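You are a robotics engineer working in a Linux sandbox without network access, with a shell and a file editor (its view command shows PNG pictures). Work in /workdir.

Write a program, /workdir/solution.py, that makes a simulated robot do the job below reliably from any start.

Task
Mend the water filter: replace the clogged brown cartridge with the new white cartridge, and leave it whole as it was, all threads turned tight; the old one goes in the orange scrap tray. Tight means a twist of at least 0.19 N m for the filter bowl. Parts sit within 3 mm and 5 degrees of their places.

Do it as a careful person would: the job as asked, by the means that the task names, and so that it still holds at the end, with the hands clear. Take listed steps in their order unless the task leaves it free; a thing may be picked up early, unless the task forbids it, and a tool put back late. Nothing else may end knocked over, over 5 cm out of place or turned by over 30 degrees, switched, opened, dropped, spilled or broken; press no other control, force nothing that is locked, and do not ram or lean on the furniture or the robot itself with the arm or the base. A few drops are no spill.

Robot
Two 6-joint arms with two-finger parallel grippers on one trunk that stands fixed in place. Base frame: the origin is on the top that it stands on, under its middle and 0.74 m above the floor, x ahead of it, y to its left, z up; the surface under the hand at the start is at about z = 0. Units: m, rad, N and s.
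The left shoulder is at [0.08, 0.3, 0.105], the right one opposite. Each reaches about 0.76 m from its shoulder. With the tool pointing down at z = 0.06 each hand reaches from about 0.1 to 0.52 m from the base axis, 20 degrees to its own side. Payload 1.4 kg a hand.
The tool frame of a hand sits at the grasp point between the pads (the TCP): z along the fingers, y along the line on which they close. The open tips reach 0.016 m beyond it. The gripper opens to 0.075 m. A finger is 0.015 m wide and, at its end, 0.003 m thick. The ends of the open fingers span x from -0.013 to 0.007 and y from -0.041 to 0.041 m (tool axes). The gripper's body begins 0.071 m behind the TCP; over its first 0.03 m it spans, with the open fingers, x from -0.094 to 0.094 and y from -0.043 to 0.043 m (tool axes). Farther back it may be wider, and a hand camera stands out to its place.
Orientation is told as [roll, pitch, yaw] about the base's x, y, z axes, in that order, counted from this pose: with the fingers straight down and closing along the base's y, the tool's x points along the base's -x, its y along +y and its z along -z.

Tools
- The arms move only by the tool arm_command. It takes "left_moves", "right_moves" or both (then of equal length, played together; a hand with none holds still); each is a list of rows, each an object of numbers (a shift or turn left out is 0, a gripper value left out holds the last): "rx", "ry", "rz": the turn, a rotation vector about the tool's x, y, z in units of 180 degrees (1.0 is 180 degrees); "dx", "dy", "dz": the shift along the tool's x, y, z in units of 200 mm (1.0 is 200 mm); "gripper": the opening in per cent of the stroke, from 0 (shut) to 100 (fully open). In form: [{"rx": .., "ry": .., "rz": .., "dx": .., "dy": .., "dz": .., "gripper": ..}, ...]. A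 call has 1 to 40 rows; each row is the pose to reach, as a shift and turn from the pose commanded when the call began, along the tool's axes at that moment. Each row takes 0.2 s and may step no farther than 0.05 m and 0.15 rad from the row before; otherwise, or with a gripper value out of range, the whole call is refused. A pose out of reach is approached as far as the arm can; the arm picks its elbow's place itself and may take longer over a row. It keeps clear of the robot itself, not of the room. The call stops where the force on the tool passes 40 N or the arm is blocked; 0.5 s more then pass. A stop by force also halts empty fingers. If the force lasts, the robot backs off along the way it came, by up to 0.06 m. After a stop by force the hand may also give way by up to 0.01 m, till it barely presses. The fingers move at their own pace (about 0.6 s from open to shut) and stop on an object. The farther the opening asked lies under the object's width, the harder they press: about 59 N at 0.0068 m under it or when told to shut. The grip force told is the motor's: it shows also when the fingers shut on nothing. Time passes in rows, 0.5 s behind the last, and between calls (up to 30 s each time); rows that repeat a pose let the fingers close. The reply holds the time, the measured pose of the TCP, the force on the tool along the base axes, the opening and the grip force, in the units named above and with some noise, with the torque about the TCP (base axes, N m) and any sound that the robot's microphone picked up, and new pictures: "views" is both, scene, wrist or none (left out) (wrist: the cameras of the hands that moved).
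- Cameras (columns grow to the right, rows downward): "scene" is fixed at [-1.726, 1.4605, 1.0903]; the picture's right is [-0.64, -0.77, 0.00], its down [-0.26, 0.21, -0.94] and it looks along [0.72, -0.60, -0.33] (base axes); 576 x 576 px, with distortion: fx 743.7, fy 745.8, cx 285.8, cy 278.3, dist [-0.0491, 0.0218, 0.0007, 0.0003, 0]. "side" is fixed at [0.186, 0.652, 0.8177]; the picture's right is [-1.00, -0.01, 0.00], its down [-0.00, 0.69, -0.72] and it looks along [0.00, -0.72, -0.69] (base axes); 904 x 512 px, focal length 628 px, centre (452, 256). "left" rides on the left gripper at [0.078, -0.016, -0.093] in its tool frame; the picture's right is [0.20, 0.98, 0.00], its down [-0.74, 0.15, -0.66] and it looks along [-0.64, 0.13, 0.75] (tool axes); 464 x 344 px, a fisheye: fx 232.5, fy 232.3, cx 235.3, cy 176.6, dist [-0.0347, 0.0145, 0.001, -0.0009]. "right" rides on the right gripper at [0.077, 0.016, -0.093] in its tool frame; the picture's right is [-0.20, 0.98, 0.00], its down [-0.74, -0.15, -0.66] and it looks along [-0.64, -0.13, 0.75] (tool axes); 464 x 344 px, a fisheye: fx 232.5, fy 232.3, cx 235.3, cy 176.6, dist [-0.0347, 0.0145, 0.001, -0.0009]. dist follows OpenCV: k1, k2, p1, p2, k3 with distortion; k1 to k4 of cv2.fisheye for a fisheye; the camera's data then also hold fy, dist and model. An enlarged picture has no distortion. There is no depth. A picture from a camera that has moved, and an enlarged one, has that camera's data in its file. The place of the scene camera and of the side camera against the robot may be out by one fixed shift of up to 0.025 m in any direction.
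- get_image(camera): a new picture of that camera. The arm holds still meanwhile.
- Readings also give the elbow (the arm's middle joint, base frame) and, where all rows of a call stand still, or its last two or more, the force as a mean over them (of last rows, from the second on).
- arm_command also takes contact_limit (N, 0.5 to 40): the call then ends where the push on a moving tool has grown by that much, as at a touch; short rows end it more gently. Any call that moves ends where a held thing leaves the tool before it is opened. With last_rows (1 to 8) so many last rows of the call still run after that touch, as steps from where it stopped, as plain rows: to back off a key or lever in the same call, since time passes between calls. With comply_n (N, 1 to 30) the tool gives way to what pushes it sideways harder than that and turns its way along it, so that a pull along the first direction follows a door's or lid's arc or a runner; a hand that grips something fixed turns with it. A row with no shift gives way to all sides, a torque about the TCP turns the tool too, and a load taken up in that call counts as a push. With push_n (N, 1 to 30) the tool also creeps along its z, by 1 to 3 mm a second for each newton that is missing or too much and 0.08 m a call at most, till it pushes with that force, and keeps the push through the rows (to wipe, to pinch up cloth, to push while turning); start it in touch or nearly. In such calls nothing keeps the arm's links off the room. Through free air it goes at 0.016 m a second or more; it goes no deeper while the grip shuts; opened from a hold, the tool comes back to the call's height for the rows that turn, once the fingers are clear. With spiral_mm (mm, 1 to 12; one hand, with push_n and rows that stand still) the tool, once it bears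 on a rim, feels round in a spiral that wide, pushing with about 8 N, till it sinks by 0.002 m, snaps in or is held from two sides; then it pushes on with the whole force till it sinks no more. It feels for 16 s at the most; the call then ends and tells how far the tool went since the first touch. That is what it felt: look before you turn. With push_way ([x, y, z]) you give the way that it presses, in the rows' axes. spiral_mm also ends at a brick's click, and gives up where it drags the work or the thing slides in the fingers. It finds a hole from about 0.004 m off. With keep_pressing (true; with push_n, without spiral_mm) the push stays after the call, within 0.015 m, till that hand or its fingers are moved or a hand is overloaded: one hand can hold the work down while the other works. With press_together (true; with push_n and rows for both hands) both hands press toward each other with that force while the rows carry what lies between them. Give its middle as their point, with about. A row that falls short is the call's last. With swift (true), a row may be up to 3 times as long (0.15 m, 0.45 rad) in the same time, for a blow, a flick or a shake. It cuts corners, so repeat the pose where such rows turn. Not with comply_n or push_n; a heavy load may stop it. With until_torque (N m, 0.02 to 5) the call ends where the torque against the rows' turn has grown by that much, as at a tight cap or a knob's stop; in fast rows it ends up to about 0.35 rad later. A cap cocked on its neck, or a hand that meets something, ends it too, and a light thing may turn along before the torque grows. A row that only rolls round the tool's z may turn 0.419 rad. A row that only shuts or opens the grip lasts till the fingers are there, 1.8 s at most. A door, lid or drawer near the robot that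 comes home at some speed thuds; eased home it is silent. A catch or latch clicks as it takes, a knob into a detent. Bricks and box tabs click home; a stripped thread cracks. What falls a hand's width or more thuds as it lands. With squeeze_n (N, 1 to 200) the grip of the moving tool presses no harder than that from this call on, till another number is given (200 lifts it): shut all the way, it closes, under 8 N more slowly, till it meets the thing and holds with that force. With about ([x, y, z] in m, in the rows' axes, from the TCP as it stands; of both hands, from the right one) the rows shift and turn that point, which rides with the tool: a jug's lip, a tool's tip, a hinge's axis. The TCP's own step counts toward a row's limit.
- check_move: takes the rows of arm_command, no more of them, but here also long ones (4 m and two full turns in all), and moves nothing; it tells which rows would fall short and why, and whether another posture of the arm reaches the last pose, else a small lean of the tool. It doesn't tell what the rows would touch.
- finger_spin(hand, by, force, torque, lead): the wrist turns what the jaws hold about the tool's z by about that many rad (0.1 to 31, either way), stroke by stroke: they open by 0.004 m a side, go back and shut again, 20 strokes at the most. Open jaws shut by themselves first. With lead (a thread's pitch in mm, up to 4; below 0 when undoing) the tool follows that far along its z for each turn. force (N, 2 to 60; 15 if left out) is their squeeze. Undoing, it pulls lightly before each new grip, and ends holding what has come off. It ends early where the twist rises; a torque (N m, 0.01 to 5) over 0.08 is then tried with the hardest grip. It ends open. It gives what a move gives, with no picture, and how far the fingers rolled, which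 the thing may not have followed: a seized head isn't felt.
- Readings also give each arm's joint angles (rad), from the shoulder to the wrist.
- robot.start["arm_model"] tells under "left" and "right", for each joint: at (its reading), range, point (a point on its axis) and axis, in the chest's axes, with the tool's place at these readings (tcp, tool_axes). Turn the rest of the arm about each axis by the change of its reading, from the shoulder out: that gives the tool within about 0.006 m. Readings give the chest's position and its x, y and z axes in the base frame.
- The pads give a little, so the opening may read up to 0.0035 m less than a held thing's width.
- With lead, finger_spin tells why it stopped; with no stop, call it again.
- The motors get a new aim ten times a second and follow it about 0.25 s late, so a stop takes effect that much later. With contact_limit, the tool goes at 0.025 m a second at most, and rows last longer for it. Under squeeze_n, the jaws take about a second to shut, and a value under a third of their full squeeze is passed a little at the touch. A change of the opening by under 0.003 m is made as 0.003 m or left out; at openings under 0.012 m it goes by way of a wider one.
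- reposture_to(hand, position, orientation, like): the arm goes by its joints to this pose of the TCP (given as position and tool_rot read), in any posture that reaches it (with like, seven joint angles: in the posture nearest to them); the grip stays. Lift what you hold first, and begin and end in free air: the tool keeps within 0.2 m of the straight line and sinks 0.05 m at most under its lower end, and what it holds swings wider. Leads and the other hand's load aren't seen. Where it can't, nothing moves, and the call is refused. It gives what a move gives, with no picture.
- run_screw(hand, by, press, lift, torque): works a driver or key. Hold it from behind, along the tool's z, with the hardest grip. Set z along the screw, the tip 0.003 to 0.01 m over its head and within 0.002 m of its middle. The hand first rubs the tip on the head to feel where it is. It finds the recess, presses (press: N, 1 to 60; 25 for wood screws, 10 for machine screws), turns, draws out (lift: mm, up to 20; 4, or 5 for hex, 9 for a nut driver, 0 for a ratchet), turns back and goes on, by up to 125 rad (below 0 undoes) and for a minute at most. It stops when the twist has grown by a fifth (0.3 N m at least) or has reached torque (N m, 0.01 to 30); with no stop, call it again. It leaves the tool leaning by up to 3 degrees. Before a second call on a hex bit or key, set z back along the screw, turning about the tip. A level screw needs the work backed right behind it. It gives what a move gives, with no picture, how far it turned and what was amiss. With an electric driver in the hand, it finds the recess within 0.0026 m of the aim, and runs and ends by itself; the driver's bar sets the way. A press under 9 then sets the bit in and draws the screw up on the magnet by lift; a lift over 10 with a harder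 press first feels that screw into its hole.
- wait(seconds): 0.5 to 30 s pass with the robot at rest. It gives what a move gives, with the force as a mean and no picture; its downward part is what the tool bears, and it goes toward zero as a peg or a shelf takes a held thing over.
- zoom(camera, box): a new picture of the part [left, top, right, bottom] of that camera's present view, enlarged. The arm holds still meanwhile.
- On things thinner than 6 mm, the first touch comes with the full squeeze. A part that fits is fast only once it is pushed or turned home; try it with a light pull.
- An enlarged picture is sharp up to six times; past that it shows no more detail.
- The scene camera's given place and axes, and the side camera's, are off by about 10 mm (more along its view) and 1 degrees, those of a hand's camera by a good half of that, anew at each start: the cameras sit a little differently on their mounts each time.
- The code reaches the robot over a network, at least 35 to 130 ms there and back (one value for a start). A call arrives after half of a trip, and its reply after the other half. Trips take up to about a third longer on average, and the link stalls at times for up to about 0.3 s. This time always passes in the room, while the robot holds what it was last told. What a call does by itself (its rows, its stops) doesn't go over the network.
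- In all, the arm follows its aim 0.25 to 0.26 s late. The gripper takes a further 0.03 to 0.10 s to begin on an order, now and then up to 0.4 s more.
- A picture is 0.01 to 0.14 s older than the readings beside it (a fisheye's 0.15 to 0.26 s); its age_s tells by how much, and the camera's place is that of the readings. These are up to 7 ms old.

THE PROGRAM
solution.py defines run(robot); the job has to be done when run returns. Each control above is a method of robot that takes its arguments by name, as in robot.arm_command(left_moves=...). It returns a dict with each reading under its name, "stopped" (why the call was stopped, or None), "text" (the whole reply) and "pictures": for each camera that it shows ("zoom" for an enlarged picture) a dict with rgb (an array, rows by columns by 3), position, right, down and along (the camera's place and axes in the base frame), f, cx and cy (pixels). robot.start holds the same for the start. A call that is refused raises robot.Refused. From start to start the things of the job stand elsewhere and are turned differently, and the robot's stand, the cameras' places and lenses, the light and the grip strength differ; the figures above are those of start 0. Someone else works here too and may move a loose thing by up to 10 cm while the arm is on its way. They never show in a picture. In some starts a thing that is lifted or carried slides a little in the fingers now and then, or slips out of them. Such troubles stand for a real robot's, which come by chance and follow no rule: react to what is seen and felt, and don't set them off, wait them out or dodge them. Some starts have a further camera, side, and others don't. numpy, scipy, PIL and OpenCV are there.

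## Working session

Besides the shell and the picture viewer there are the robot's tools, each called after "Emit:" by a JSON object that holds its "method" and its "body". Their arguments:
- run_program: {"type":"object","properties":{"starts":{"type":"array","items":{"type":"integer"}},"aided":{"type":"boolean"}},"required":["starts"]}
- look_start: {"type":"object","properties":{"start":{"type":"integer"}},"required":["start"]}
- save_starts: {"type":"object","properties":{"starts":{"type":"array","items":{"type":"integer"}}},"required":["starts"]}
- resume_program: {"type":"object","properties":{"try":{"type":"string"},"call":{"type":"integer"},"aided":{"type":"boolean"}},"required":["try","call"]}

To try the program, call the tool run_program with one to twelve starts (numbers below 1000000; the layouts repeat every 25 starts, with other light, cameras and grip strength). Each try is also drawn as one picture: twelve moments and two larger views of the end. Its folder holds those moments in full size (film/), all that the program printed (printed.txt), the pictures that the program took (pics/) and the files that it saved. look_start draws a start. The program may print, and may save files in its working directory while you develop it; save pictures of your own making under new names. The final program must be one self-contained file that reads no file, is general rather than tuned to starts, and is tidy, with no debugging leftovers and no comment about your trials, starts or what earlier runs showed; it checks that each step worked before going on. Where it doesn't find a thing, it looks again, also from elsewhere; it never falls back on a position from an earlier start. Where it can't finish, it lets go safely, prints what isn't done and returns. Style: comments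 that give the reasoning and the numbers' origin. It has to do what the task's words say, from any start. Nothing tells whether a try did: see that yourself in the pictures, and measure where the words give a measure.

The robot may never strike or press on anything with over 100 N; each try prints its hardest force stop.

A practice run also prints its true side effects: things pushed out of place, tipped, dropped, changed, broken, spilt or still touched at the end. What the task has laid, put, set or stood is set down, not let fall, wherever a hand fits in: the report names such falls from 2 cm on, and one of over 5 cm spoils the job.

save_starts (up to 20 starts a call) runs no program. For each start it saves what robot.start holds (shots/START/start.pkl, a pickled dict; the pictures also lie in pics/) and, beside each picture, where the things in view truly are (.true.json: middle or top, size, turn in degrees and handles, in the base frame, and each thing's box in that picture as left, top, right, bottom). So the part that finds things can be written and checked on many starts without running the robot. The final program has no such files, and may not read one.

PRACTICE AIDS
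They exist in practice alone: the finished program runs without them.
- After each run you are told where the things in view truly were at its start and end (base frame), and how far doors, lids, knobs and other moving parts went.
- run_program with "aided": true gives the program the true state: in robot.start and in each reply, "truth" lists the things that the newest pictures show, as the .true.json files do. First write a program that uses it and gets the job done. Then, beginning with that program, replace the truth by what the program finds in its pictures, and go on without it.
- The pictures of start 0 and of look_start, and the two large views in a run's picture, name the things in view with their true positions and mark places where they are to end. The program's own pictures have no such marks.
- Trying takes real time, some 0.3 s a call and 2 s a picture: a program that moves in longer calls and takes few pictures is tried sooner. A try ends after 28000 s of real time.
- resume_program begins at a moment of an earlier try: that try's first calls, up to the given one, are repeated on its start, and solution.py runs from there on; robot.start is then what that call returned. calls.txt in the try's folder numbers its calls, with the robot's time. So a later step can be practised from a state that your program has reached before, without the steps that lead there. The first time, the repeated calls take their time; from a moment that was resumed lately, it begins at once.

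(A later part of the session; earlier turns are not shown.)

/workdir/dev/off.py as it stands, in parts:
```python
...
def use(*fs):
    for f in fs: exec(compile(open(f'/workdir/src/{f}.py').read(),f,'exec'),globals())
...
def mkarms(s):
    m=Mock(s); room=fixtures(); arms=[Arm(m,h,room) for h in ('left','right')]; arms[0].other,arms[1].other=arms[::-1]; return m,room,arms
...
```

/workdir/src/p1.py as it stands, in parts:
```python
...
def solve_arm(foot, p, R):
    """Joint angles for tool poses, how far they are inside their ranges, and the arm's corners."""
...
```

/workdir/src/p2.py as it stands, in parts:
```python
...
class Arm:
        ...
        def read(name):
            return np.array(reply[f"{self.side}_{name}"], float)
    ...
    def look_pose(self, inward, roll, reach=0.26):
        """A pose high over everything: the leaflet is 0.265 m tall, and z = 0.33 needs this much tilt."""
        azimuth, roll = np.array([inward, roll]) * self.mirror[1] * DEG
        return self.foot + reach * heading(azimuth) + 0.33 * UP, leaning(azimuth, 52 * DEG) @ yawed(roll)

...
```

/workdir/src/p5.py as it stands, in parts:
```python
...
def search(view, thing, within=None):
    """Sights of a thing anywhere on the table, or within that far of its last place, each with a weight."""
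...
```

```bash
cd /workdir && cat dev/off.py; cat dev/g1.py; ls dev runs; grep -h "NOTE\|CHECK" runs/026_start*/dev.txt | cut -c1-420 | head -40
```

```text
import sys,json,glob,pickle,time
def use(*fs):
    for f in fs: exec(compile(open(f'/workdir/src/{f}.py').read(),f,'exec'),globals())
def truth(s):
    T={}
    for f in glob.glob(f'/workdir/shots/{s%25}/pics/*.true.json'):
        for t in json.load(open(f))['things']:
            if 'centre' in t: T[t['name']]=(np.array(t['centre'][:2]+[0.]),np.radians(t['yaw']))
    return dict(filter=T['filter bowl'],white=T['white cartridge'],tray=T['orange scrap tray'],leaflet=T['filter leaflet'])
class Fake:
    def __init__(s,n): s.start=pickle.load(open(f'/workdir/shots/{n}/start.pkl','rb'))
from PIL import Image
def up(rgb,k): return np.ascontiguousarray(cv2.resize(rgb,None,fx=k,fy=k,interpolation=cv2.INTER_CUBIC if k>1 else cv2.INTER_AREA))
def sheet(ims,cols,f='/workdir/pics/m.png'):
    h=max(i.shape[0] for i in ims); w=max(i.shape[1] for i in ims); W=np.zeros((h*((len(ims)+cols-1)//cols),w*cols,3),np.uint8)
    for n,i in enumerate(ims): W[n//cols*h:n//cols*h+i.shape[0],n%cols*w:n%cols*w+i.shape[1]]=i
    Image.fromarray(W).save(f)
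import numpy as np
np.set_printoptions(precision=4,suppress=True,linewidth=200)
class Mock(Fake):
    """perfect kinematics, blank pictures"""
    class Refused(Exception): pass
    def __init__(s,n):
        super().__init__(n); s.t=0; s.calls=0; s.fr=1; s.Q={}; s.R={}
        s.P={k:(np.array(s.start[k+'_position'],float),Rotation.from_euler('xyz',s.start[k+'_tool_rot']).as_matrix()@DOWN) for k in('left','right')}; s.G={k:.075 for k in s.P}
    def reply(s):
        r=dict(stopped=None,text='',t=s.t,pictures={})
        for k,(p,R) in {**s.P,**s.R}.items(): r.update({k+'_position':p,k+'_tool_rot':Rotation.from_matrix(R@DOWN).as_euler('xyz'),k+'_ft_force':[0,0,0],k+'_torque':[0,0,0],k+'_finger_gap':s.G[k]})
        return r
    def arm_command(s,**kw):
        s.calls+=1; n=0
        for k in s.P:
            rows=kw.get(k+'_moves')
            if not rows: continue
            assert len(rows)<=40; a=last=s.P[k]; n=len(rows)
            for r in rows:
                P=compose(a,(np.array([r.get(x,0) for x in('dx','dy','dz')])*.2,rot(np.array([r.get(x,0) for x in('rx','ry','rz')])*np.pi)))
                assert norm(P[0]-last[0])<=.05 and norm(rotvec(P[1]@last[1].T))<=.15,('step',norm(P[0]-last[0]),norm(rotvec(P[1]@last[1].T))); last=P
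                if 'gripper' in r: s.G[k]=r['gripper']*.00075
                if s.fr:
                    foot=np.array(s.start['arm_model'][k]['point'][0])*[1,1,0]; qa=solve_arm(foot,*P)[0]; f=s.fr*np.array([.2,.24,.2,.75,.68,.75])*DEG
                    s.Q[k]=np.clip(s.Q.get(k,qa),qa-f,qa+f); s.R[k]=tool_at(foot,s.Q[k])
            s.P[k]=last
        s.t+=.2*n+.7
        return s.reply()
    def check_move(s,**kw): return dict(text='every row is in reach')
    def get_image(s,camera): return dict(pictures={camera:s.start['pictures'][camera]},text='')
    def wait(s,seconds): return s.reply()
def mkarms(s):
    m=Mock(s); room=fixtures(); arms=[Arm(m,h,room) for h in ('left','right')]; arms[0].other,arms[1].other=arms[::-1]; return m,room,arms
def dots(im,uv,k=1,col=(255,255,0),r=12):
    for u in uv: cv2.circle(im,tuple(np.round(((u+0.5)*k-0.5)*16).astype(int)),r,col,-1,cv2.LINE_AA,4)
    return im
def overlay(v,shape,pose,im=None,k=1,col=(255,255,0),step=.003):
    im=up(v.rgb,k) if im is None else im
    return dots(im,v.outline(shape,pose,np.zeros(3),step)[0],k,col)
def maskim(v):
    g=np.stack(np.meshgrid(np.linspace(-1.1,1.1,400),np.linspace(-.8,.8,300)),-1).reshape(-1,2); t=norm(g,axis=1)[:,None]
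    X=v.eye+np.c_[g/t*np.sin(t),np.cos(t)]@v.axes.T; sh=v.shows(X); im=v.rgb.copy(); uv=np.rint(v.project(X[~sh])).astype(int)
    ok=(uv>=0).all(1)&(uv<[464,344]).all(1); uv=uv[ok][::3]; im[uv[:,1],uv[:,0]]=(0,255,255); return im
exec(open('/workdir/dev/off.py').read()); use('p1','p2'); import re,collections
D=pickle.load(open('/workdir/runs/027_start8/probes.pkl','rb')); m,room,arms=mkarms(8); A={a.side:a for a in arms}
S=[]
for d in D:
    g=re.search(r'\(row (\d+): ([^;]*);',d['text']); d['k'],d['why']=(int(g[1])-1,g[2]) if g else (None,'ok')
print(collections.Counter(d['why'] for d in D))
for why in ("the arm would meet the other arm","the arm would meet the robot's body","the arm would meet itself"):
  rows=collections.defaultdict(list)
  for d in D:
    if d['why']!=why or d['k']<6: continue
    a=A[d['side']]; a.gap=d['gap']; p=d['poses'][d['k']]; c,rad,_=a.body(*p); oc,orad,_=a.other.body(*d['other'],0.075)
    if 'other' in why:
        M=cdist(c,oc)-rad[:,None]-orad; M=np.c_[M,post(a.other.foot,.05,.1)(c)-rad]; i,j=np.unravel_index(M.argmin(),M.shape); key=('foot' if j==len(oc) else 'o%d'%j if j<13 else 'ohand')
    else:
        M=np.c_[room['mast'](c)-rad,room['mast foot'](c)-rad,post(a.foot,.05,.14)(c)-rad,rod(c[:1],c[5:6],.036)(c)-rad,post(a.other.foot,.05,.1)(c)-rad]; M[:13,2:4]=1; i,j=np.unravel_index(M.argmin(),M.shape); key=['mast','mastfoot','ownfoot','ownupper','ofoot'][j]
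    part='link' if i<13 else 'palm' if i<13+len(PALM_BALLS) else 'cam' if i==13+len(PALM_BALLS) else 'finger%d'%((i-14-len(PALM_BALLS))%7)
    rows[key,part].append(M.min()*1000)
  print(why)
  for k in sorted(rows): print('  ',k,len(rows[k]),np.percentile(rows[k],[0,50,100]).round())
print(collections.Counter(d['why'] for d in D if d['k'] is not None and d['k']<6))
dev:
all.sh
b.sh
b1.py
b2.py
b3.py
b4.py
b5.py
b6.py
b7.py
cam.py
e1.py
e2.py
e3.py
e4.py
e5.py
e6.py
e7.py
ed.py
ex.py
fingers.npy
fit.py
g1.py
g2.py
g3.py
jac.py
kin.py
l.sh
lib.py
m1.py
m2.py
mont.py
mot.py
off.py
rz.py
sight.pkl
sight2.pkl
t1.py
t10.py
t11.py
t12.py
t13.py
t14.py
t15.py
t16.py
t17.py
t18.py
t19.py
t2.py
t20.py
t21.py
t22.py
t23.py
t24.py
t25.py
t26.py
t27.py
t3.py
t4.py
t5.py
t6.py
t7.py
t8.py
t9.py
v.py
z.py

runs:
003_start19
003_start2
004_start0
005_start6
006_start6
007_start6
008_start6
009_start6
010_start6
011_start6
012_start6
013_start6
014_start0
014_start1
014_start14
014_start18
014_start2
014_start3
015_start0
015_start2
015_start3
016_start0
017_start0
017_start2
017_start3
018_start0
019_start0
020_start11
020_start16
020_start2
020_start3
020_start9
021_start0
022_start4
022_start6
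023_start4
024_start4
025_start4
026_start0
026_start1
026_start3
026_start6
026_start7
026_start8
027_start8
028_start7
  57  115.1   NOTE None ['left hand out of reach, approached as far as the arm can: row 14 (row 14: the arm would meet the other arm; short by 0.0 m and 0.07 rad)']
  69  129.6   NOTE None ['left hand out of reach, approached as far as the arm can: row 14 (row 14: the arm would meet the other arm; short by 0.0 m and 0.087 rad)']
  81  144.3   NOTE None ['left hand out of reach, approached as far as the arm can: row 14 (row 14: the arm would meet the other arm; short by 0.0 m and 0.07 rad)']
  93  158.9   NOTE None ['left hand out of reach, approached as far as the arm can: row 14 (row 14: the arm would meet the other arm; short by 0.001 m and 0.087 rad)']
 103  172.3   NOTE None ['left hand out of reach, approached as far as the arm can: row 14 (row 14: the arm would meet the other arm; short by 0.001 m and 0.105 rad)']
 113  185.7   NOTE None ['left hand out of reach, approached as far as the arm can: row 14 (row 14: the arm would meet the other arm; short by 0.001 m and 0.07 rad)']
 125  200.2   NOTE None ['left hand out of reach, approached as far as the arm can: row 14 (row 14: the arm would meet the other arm; short by 0.0 m and 0.07 rad)']
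 137  214.7   NOTE None ['left hand out of reach, approached as far as the arm can: row 14 (row 14: the arm would meet the other arm; short by 0.0 m and 0.087 rad)']
 147  227.9   NOTE None ['left hand out of reach, approached as far as the arm can: row 14 (row 14: the arm would meet the other arm; short by 0.0 m and 0.07 rad)']
 161  243.3   NOTE None ['left hand out of reach, approached as far as the arm can: row 14 (row 14: the arm would meet the other arm; short by 0.0 m and 0.087 rad)']
 171  257.1   NOTE None ['left hand out of reach, approached as far as the arm can: row 14 (row 14: the arm would meet the other arm; short by 0.0 m and 0.087 rad)']
 183  271.6   NOTE None ['left hand out of reach, approached as far as the arm can: row 14 (row 14: the arm would meet the other arm; short by 0.001 m and 0.105 rad)']
 184  272.6    NOTE None ['left hand out of reach, approached as far as the arm can: row 2 (row 2: the arm would meet the other arm; short by 0.006 m and 0.0 rad)']
 197  288.8   NOTE None ['left hand out of reach, approached as far as the arm can: row 14 (row 14: the arm would meet the other arm; short by 0.001 m and 0.105 rad)']
 198  289.8    NOTE None ['left hand out of reach, approached as far as the arm can: row 2 (row 2: the arm would meet the other arm; short by 0.005 m and 0.0 rad)']
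 213  306.7   NOTE None ['left hand out of reach, approached as far as the arm can: row 14 (row 14: the arm would meet the other arm; short by 0.0 m and 0.105 rad)']
 214  307.7    NOTE None ['left hand out of reach, approached as far as the arm can: row 2 (row 2: the arm would meet the other arm; short by 0.005 m and 0.0 rad)']
 227  323.6   NOTE None ['left hand out of reach, approached as far as the arm can: row 14 (row 14: the arm would meet the other arm; short by 0.001 m and 0.105 rad)']
 228  324.6    NOTE None ['left hand out of reach, approached as far as the arm can: row 2 (row 2: the arm would meet the other arm; short by 0.005 m and 0.0 rad)']
 241  341.2   NOTE None ['left hand out of reach, approached as far as the arm can: row 14 (row 14: the arm would meet the other arm; short by 0.0 m and 0.087 rad)']
 242  342.2    NOTE None ['left hand out of reach, approached as far as the arm can: row 2 (row 2: the arm would meet the other arm; short by 0.005 m and 0.0 rad)']
 245  345.8   NOTE None ["left hand out of reach, approached as far as the arm can: row 1 (row 1: the arm can't take that pose from this posture; short by 0.0 m and 0.052 rad)"]
 257  359.6   NOTE None ['left hand out of reach, approached as far as the arm can: row 14 (row 14: the arm would meet the other arm; short by 0.001 m and 0.105 rad)']
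 258  360.3    NOTE None ['left hand out of reach, approached as far as the arm can: row 1 (row 1: the arm would meet the other arm; short by 0.003 m and 0.0 rad)']
 273  376.6   NOTE None ['left hand out of reach, approached as far as the arm can: row 14 (row 14: the arm would meet the other arm; short by 0.0 m and 0.105 rad)']
 274  377.6    NOTE None ['left hand out of reach, approached as far as the arm can: row 2 (row 2: the arm would meet the other arm; short by 0.006 m and 0.0 rad)']
 289  394.0   NOTE None ['left hand out of reach, approached as far as the arm can: row 14 (row 14: the arm would meet the other arm; short by 0.001 m and 0.105 rad)']
 290  394.8    NOTE None ['left hand out of reach, approached as far as the arm can: row 1 (row 1: the arm would meet the other arm; short by 0.003 m and 0.0 rad)']
 307  413.6   NOTE None ['left hand out of reach, approached as far as the arm can: row 14 (row 14: the arm would meet the other arm; short by 0.0 m and 0.105 rad)']
 308  414.6    NOTE None ['left hand out of reach, approached as far as the arm can: row 2 (row 2: the arm would meet the other arm; short by 0.004 m and 0.0 rad)']
 321  430.1   NOTE None ['left hand out of reach, approached as far as the arm can: row 14 (row 14: the arm would meet the other arm; short by 0.001 m and 0.105 rad)']
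 322  431.1    NOTE None ['left hand out of reach, approached as far as the arm can: row 2 (row 2: the arm would meet the other arm; short by 0.005 m and 0.0 rad)']
 335  446.6   NOTE None ['left hand out of reach, approached as far as the arm can: row 14 (row 14: the arm would meet the other arm; short by 0.001 m and 0.122 rad)']
 336  447.5    NOTE None ['left hand out of reach, approached as far as the arm can: row 2 (row 2: the arm would meet the other arm; short by 0.006 m and 0.0 rad)']
 349  463.3   NOTE None ['left hand out of reach, approached as far as the arm can: row 14 (row 14: the arm would meet the other arm; short by 0.0 m and 0.105 rad)']
 350  464.1    NOTE None ['left hand out of reach, approached as far as the arm can: row 1 (row 1: the arm would meet the other arm; short by 0.003 m and 0.0 rad)']
 365  481.1   NOTE None ['left hand out of reach, approached as far as the arm can: row 14 (row 14: the arm would meet the other arm; short by 0.0 m and 0.105 rad)']
 366  482.1    NOTE None ['left hand out of reach, approached as far as the arm can: row 2 (row 2: the arm would meet the other arm; short by 0.006 m and 0.0 rad)']
 379  498.5   NOTE None ['left hand out of reach, approached as far as the arm can: row 14 (row 14: the arm would meet the other arm; short by 0.001 m and 0.105 rad)']
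 380  499.4    NOTE None ['left hand out of reach, approached as far as the arm can: row 2 (row 2: the arm would meet the other arm; short by 0.006 m and 0.0 rad)']
```

```bash
cd /workdir && cat > dev/g4.py <<'E'
exec(open('/workdir/dev/off.py').read()); use('p1','p2')
m,room,arms=mkarms(8); a=arms[1]
for az in (-85,-70,-55,-40,-25,-10,0):
  for reach in (.26,.30,.33,.36):
    p=a.look_pose(az,0,reach); q,r,(s,e,k,w,b)=solve_arm(a.foot,*p); print(az,reach,'elbow',e,'tcp',p[0],'room %.2f'%r)
E
python3 dev/g4.py; python3 dev/g1.py
```

```text
-85 0.26 elbow [ 0.0521 -0.2097  0.3447] tcp [ 0.0827 -0.559   0.33  ] room 0.38
-85 0.3 elbow [ 0.0547 -0.2397  0.3564] tcp [ 0.0861 -0.5989  0.33  ] room 0.44
-85 0.33 elbow [ 0.0569 -0.2645  0.3631] tcp [ 0.0888 -0.6287  0.33  ] room 0.41
-85 0.36 elbow [ 0.0592 -0.2913  0.3674] tcp [ 0.0914 -0.6586  0.33  ] room 0.35
-70 0.26 elbow [ 0.029  -0.2148  0.3447] tcp [ 0.1489 -0.5443  0.33  ] room 0.38
-70 0.3 elbow [ 0.0393 -0.2432  0.3564] tcp [ 0.1626 -0.5819  0.33  ] room 0.44
-70 0.33 elbow [ 0.0478 -0.2666  0.3631] tcp [ 0.1729 -0.6101  0.33  ] room 0.41
-70 0.36 elbow [ 0.057  -0.2918  0.3674] tcp [ 0.1831 -0.6383  0.33  ] room 0.35
-55 0.26 elbow [ 0.008  -0.2258  0.3447] tcp [ 0.2091 -0.513   0.33  ] room 0.38
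-55 0.3 elbow [ 0.0253 -0.2504  0.3564] tcp [ 0.2321 -0.5457  0.33  ] room 0.44
-55 0.33 elbow [ 0.0396 -0.2708  0.3631] tcp [ 0.2493 -0.5703  0.33  ] room 0.41
-55 0.36 elbow [ 0.055  -0.2928  0.3674] tcp [ 0.2665 -0.5949  0.33  ] room 0.35
-40 0.26 elbow [-0.0094 -0.2418  0.3447] tcp [ 0.2592 -0.4671  0.33  ] room 0.38
-40 0.3 elbow [ 0.0137 -0.2611  0.3564] tcp [ 0.2898 -0.4928  0.33  ] room 0.44
-40 0.33 elbow [ 0.0327 -0.2771  0.3631] tcp [ 0.3128 -0.5121  0.33  ] room 0.41
-40 0.36 elbow [ 0.0533 -0.2944  0.3674] tcp [ 0.3358 -0.5314  0.33  ] room 0.35
-25 0.26 elbow [-0.0221 -0.2617  0.3447] tcp [ 0.2956 -0.4099  0.33  ] room 0.38
-25 0.3 elbow [ 0.0052 -0.2744  0.3564] tcp [ 0.3319 -0.4268  0.33  ] room 0.44
-25 0.33 elbow [ 0.0277 -0.285   0.3631] tcp [ 0.3591 -0.4395  0.33  ] room 0.41
-25 0.36 elbow [ 0.0521 -0.2963  0.3674] tcp [ 0.3863 -0.4521  0.33  ] room 0.35
-10 0.26 elbow [-0.0292 -0.2843  0.3447] tcp [ 0.3161 -0.3451  0.33  ] room 0.38
-10 0.3 elbow [ 0.0004 -0.2895  0.3564] tcp [ 0.3554 -0.3521  0.33  ] room 0.44
-10 0.33 elbow [ 0.025  -0.2938  0.3631] tcp [ 0.385  -0.3573  0.33  ] room 0.41
-10 0.36 elbow [ 0.0514 -0.2985  0.3674] tcp [ 0.4145 -0.3625  0.33  ] room 0.35
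0 0.26 elbow [-0.0306 -0.3     0.3447] tcp [ 0.32 -0.3   0.33] room 0.38
0 0.3 elbow [-0.0005 -0.3     0.3564] tcp [ 0.36 -0.3   0.33] room 0.44
0 0.33 elbow [ 0.0244 -0.3     0.3631] tcp [ 0.39 -0.3   0.33] room 0.41
0 0.36 elbow [ 0.0513 -0.3     0.3674] tcp [ 0.42 -0.3   0.33] room 0.35
Counter({"the arm would meet the robot's body": 370, 'ok': 141, 'the arm would meet the other arm': 129})
the arm would meet the other arm
   ('foot', 'finger0') 1 [3. 3. 3.]
   ('foot', 'finger1') 1 [5. 5. 5.]
   ('o0', 'finger0') 5 [-2.  1.  5.]
   ('o0', 'finger1') 1 [-2. -2. -2.]
   ('o0', 'finger3') 1 [-4. -4. -4.]
   ('o0', 'finger5') 3 [-6.  1.  2.]
   ('o1', 'finger0') 3 [-1.  4. 10.]
   ('o1', 'finger5') 1 [-3. -3. -3.]
   ('o2', 'finger1') 1 [0. 0. 0.]
   ('o2', 'finger4') 3 [-7. -5.  4.]
   ('o2', 'finger5') 1 [-3. -3. -3.]
   ('o2', 'finger6') 2 [-0.  9. 18.]
   ('o2', 'palm') 1 [6. 6. 6.]
   ('o3', 'finger4') 4 [18. 21. 25.]
   ('o3', 'finger5') 2 [-8. 13. 35.]
   ('o3', 'finger6') 7 [10. 13. 17.]
   ('o3', 'link') 1 [1. 1. 1.]
   ('o3', 'palm') 1 [13. 13. 13.]
   ('o4', 'finger4') 2 [ 7. 26. 45.]
   ('o4', 'finger5') 1 [41. 41. 41.]
   ('o4', 'finger6') 11 [20. 25. 36.]
   ('o4', 'link') 5 [11. 13. 14.]
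   ('o4', 'palm') 1 [26. 26. 26.]
   ('o5', 'finger1') 1 [30. 30. 30.]
   ('o5', 'finger4') 11 [31. 42. 51.]
   ('o5', 'finger5') 1 [36. 36. 36.]
   ('o5', 'finger6') 16 [13. 22. 41.]
   ('o5', 'link') 32 [ 3. 18. 51.]
   ('o5', 'palm') 9 [17. 28. 42.]
the arm would meet the robot's body
   ('mast', 'cam') 75 [-32. -18.  -1.]
   ('mast', 'finger0') 13 [-26. -10.   0.]
   ('mast', 'finger1') 3 [-25. -24. -21.]
   ('mast', 'finger3') 7 [-32. -25. -21.]
   ('mast', 'finger4') 24 [-31. -19.   3.]
   ('mast', 'finger5') 34 [-32. -19.  -2.]
   ('mast', 'finger6') 23 [-29. -19.   3.]
   ('mast', 'link') 14 [-31. -26.  -7.]
   ('mast', 'palm') 32 [-32. -17.  -4.]
   ('mastfoot', 'cam') 15 [-16. -10.   1.]
   ('mastfoot', 'finger0') 7 [-16.  -4.  10.]
   ('mastfoot', 'finger1') 8 [-23. -12.  -3.]
   ('mastfoot', 'finger3') 4 [-16. -12.  -8.]
   ('ofoot', 'finger5') 2 [ 9. 13. 17.]
   ('ownfoot', 'cam') 45 [-12.  -2.  10.]
   ('ownfoot', 'finger3') 12 [-9. -1.  8.]
   ('ownfoot', 'finger5') 13 [-16.  -3.   1.]
   ('ownfoot', 'palm') 2 [ 4.  8. 11.]
   ('ownupper', 'cam') 28 [-12.   2.  10.]
   ('ownupper', 'finger5') 9 [ 2.  4. 16.]
the arm would meet itself
Counter()
```

View /workdir/start0/pics/000_scene.png

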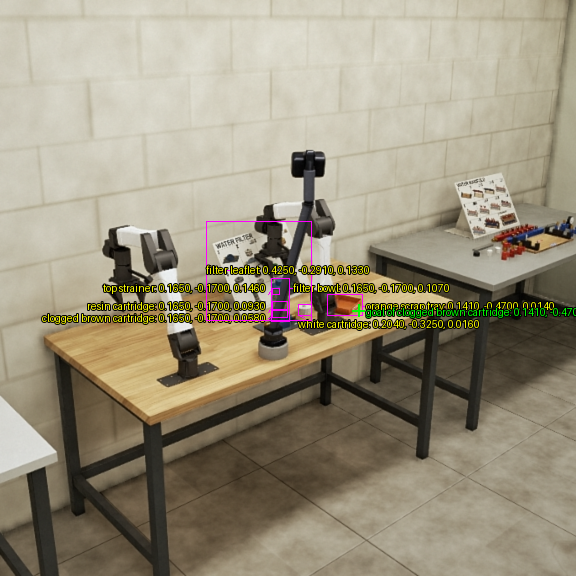

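```bash
cd /workdir && python3 -c "
from PIL import Image
ims=[Image.open(f'shots/{n}/pics/000_scene.png').convert('RGB').resize((576,576)) for n in (1,2)]
W=Image.new('RGB',(1152,576)); [W.paste(i,(576*k,0)) for k,i in enumerate(ims)]; W.save('pics/m.png')"
```

```text
(no output)
```

View /workdir/pics/m.png

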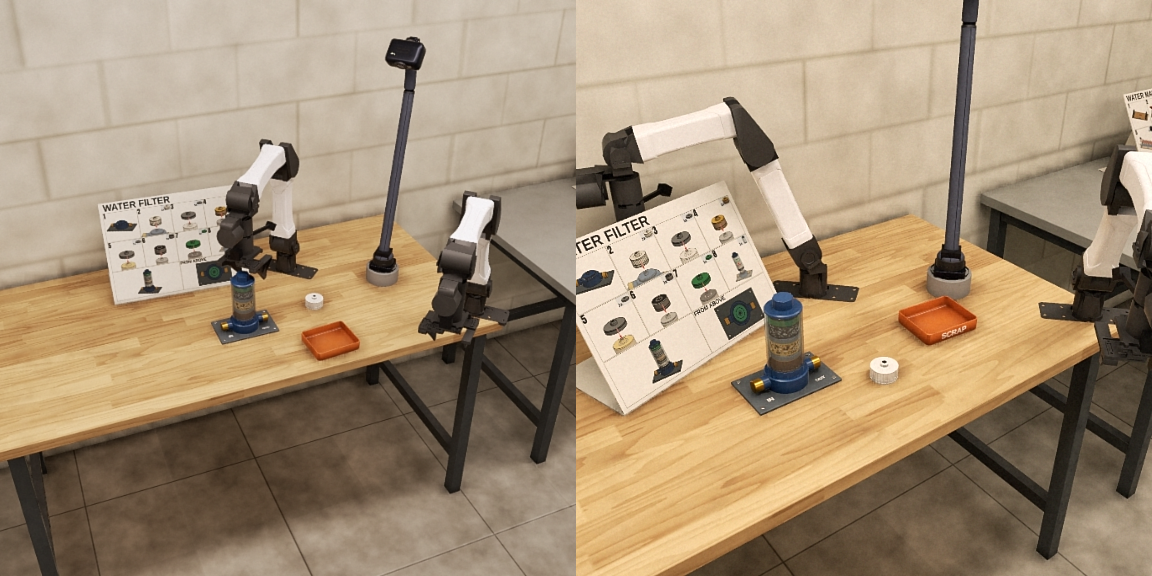

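```bash
cd /workdir && cat > dev/p1.py <<'E'
import glob,re
for f in sorted(glob.glob('runs/02[2-8]*/dev.txt')):
    L=open(f).read().split('\n'); 
    for i,l in enumerate(L):
        if '> take' in l: tk=l.split('> take')[1]
        if '> parting' in l:
            fs=[]; j=i+1
            while 'fit' in L[j]: g=re.search(r'fit ([\d.]+) L([\d.]+)',L[j]); fs.append('%s/%s'%(g[1],g[2])); j+=1
            print(f[5:16],l.split()[0],tk[:48],' '.join(fs),L[j].split('parting')[-1])
E
python3 dev/p1.py
```

```text
022_start4/ 372  filter bow right h0.070/t37 1.3280 0.51/0.70 0.60/0.64 0.79/0.35  bowl
022_start4/ 448  filter res+upp+car+str right h0.016/t30 1.3346 0.51/1.37 0.52/0.71 0.65/0.57 0.61/0.61 0.58/0.79 0.73/0.45 0.70/0.88 0.71/0.36 0.55/1.12 0.75/0.21 0.53/1.20 0.85/0.14 0.51/1.32  resin cartridge
022_start4/ 493  filter bro+low left h0.033/t10 -1.0220 0.48/1.18 0.77/0.33 0.59/0.79 0.75/0.24 0.56/0.99  brown cartridge
023_start4/ 597  white cartridge whi+low left h0.033/t10 -1.2136 0.28/0.38 0.82/0.34 0.80/0.25 0.46/0.19  white cartridge
023_start4/ 631  resin cartridge res+upp+car+str right h0.016/t3 0.38/0.52 0.76/0.47 0.81/0.36 0.41/0.28 0.77/0.25 0.22/0.35 0.86/0.14 0.37/0.47  resin cartridge
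024_start4/ 667  bowl bow right h0.070/t37 0.4026 0.33/0.37 0.80/0.38  bowl
026_start1/ 168  filter bow right h0.075/t30 0.0517 0.53/0.89 0.81/0.38 0.72/0.59  bowl
026_start1/ 226  filter res+upp+car+str right h0.016/t30 0.0658 0.57/1.34 0.51/0.55 0.68/0.66 0.57/0.45 0.63/0.88 0.80/0.29 0.68/0.97 0.80/0.22 0.64/1.21 0.88/0.16 0.56/1.24 0.90/0.10 0.59/1.31  upper mesh
026_start3/ 294  filter bow right h0.058/t52 1.3562 0.52/0.68 0.85/0.25 0.71/0.46  bowl
026_start3/ 352  filter res+upp+car+str right h0.016/t42 1.3614 0.62/1.20 0.57/0.55 0.71/0.53 0.69/0.45 0.61/0.76 0.90/0.31 0.73/0.85 0.86/0.23 0.61/0.99 0.82/0.16 0.60/1.05 0.62/0.14 0.60/1.14  resin cartridge
026_start3/ 415  white cartridge whi left h0.012/t36 -1.4871 0.28/0.27 0.85/0.16  white cartridge
026_start3/ 452  filter bro+low left h0.033/t10 0.0435 0.47/1.25 0.90/0.31 0.59/0.87 0.88/0.23 0.57/1.07  brown cartridge
026_start3/ 546  white cartridge whi+low left h0.033/t10 1.4611 0.32/0.37 0.85/0.31 0.86/0.22 0.54/0.18  white cartridge
026_start3/ 592  resin cartridge res+upp+car+str right h0.016/t4 0.39/0.45 0.85/0.31 0.83/0.24 0.34/0.25 0.83/0.16 0.36/0.30 0.64/0.14 0.45/0.38  resin cartridge
026_start3/ 672  bowl bow right h0.058/t52 0.7875 0.24/0.46 0.84/0.26  bowl
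026_start6/ 172  filter bow left h0.075/t30 -1.2083 0.54/0.64 0.72/0.36 0.74/0.33  bowl
026_start6/ 273  filter res+upp+car+str left h0.016/t30 -1.2087 0.51/1.20 0.54/0.54 0.64/0.48 0.53/0.50 0.57/0.70 0.74/0.29 0.64/0.79 0.71/0.21 0.59/1.02 0.84/0.14 0.51/1.10 0.82/0.10 0.55/1.16  resin cartridge
026_start6/ 310  filter bro+low left h0.033/t10 -1.2160 0.39/1.11 0.81/0.31 0.52/0.68 0.85/0.22 0.51/0.87  lower mesh
026_start7/ 184  filter bow left h0.075/t30 -1.3105 0.41/0.68 0.50/0.43 0.49/0.39  bowl
026_start7/ 264  filter res+upp+car+str left h0.016/t30 -1.3188 0.54/1.23 0.53/0.56 0.66/0.51 0.60/0.45 0.57/0.73 0.88/0.29 0.67/0.81 0.85/0.20 0.56/1.05 0.85/0.14 0.56/1.12 0.88/0.09 0.49/1.19  resin cartridge
026_start7/ 306  white cartridge whi right h0.012/t25 1.3238 0.31/0.26 0.69/0.17  white cartridge
026_start7/ 349  filter bro+low left h0.033/t10 -1.3137 0.40/1.08 0.86/0.30 0.53/0.70 0.84/0.22 0.47/0.89  brown cartridge
026_start7/ 468  white cartridge whi+low left h0.033/t10 -1.1200 0.35/0.37 0.80/0.31 0.82/0.22 0.52/0.18  white cartridge
026_start7/ 512  resin cartridge res+upp+car+str left h0.016/t30 0.38/0.47 0.81/0.31 0.82/0.23 0.39/0.28 0.85/0.16 0.25/0.35 0.85/0.09 0.35/0.39  resin cartridge
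026_start7/ 542  bowl bow left h0.075/t30 -0.0273 0.41/0.44 0.72/0.37  bowl
```

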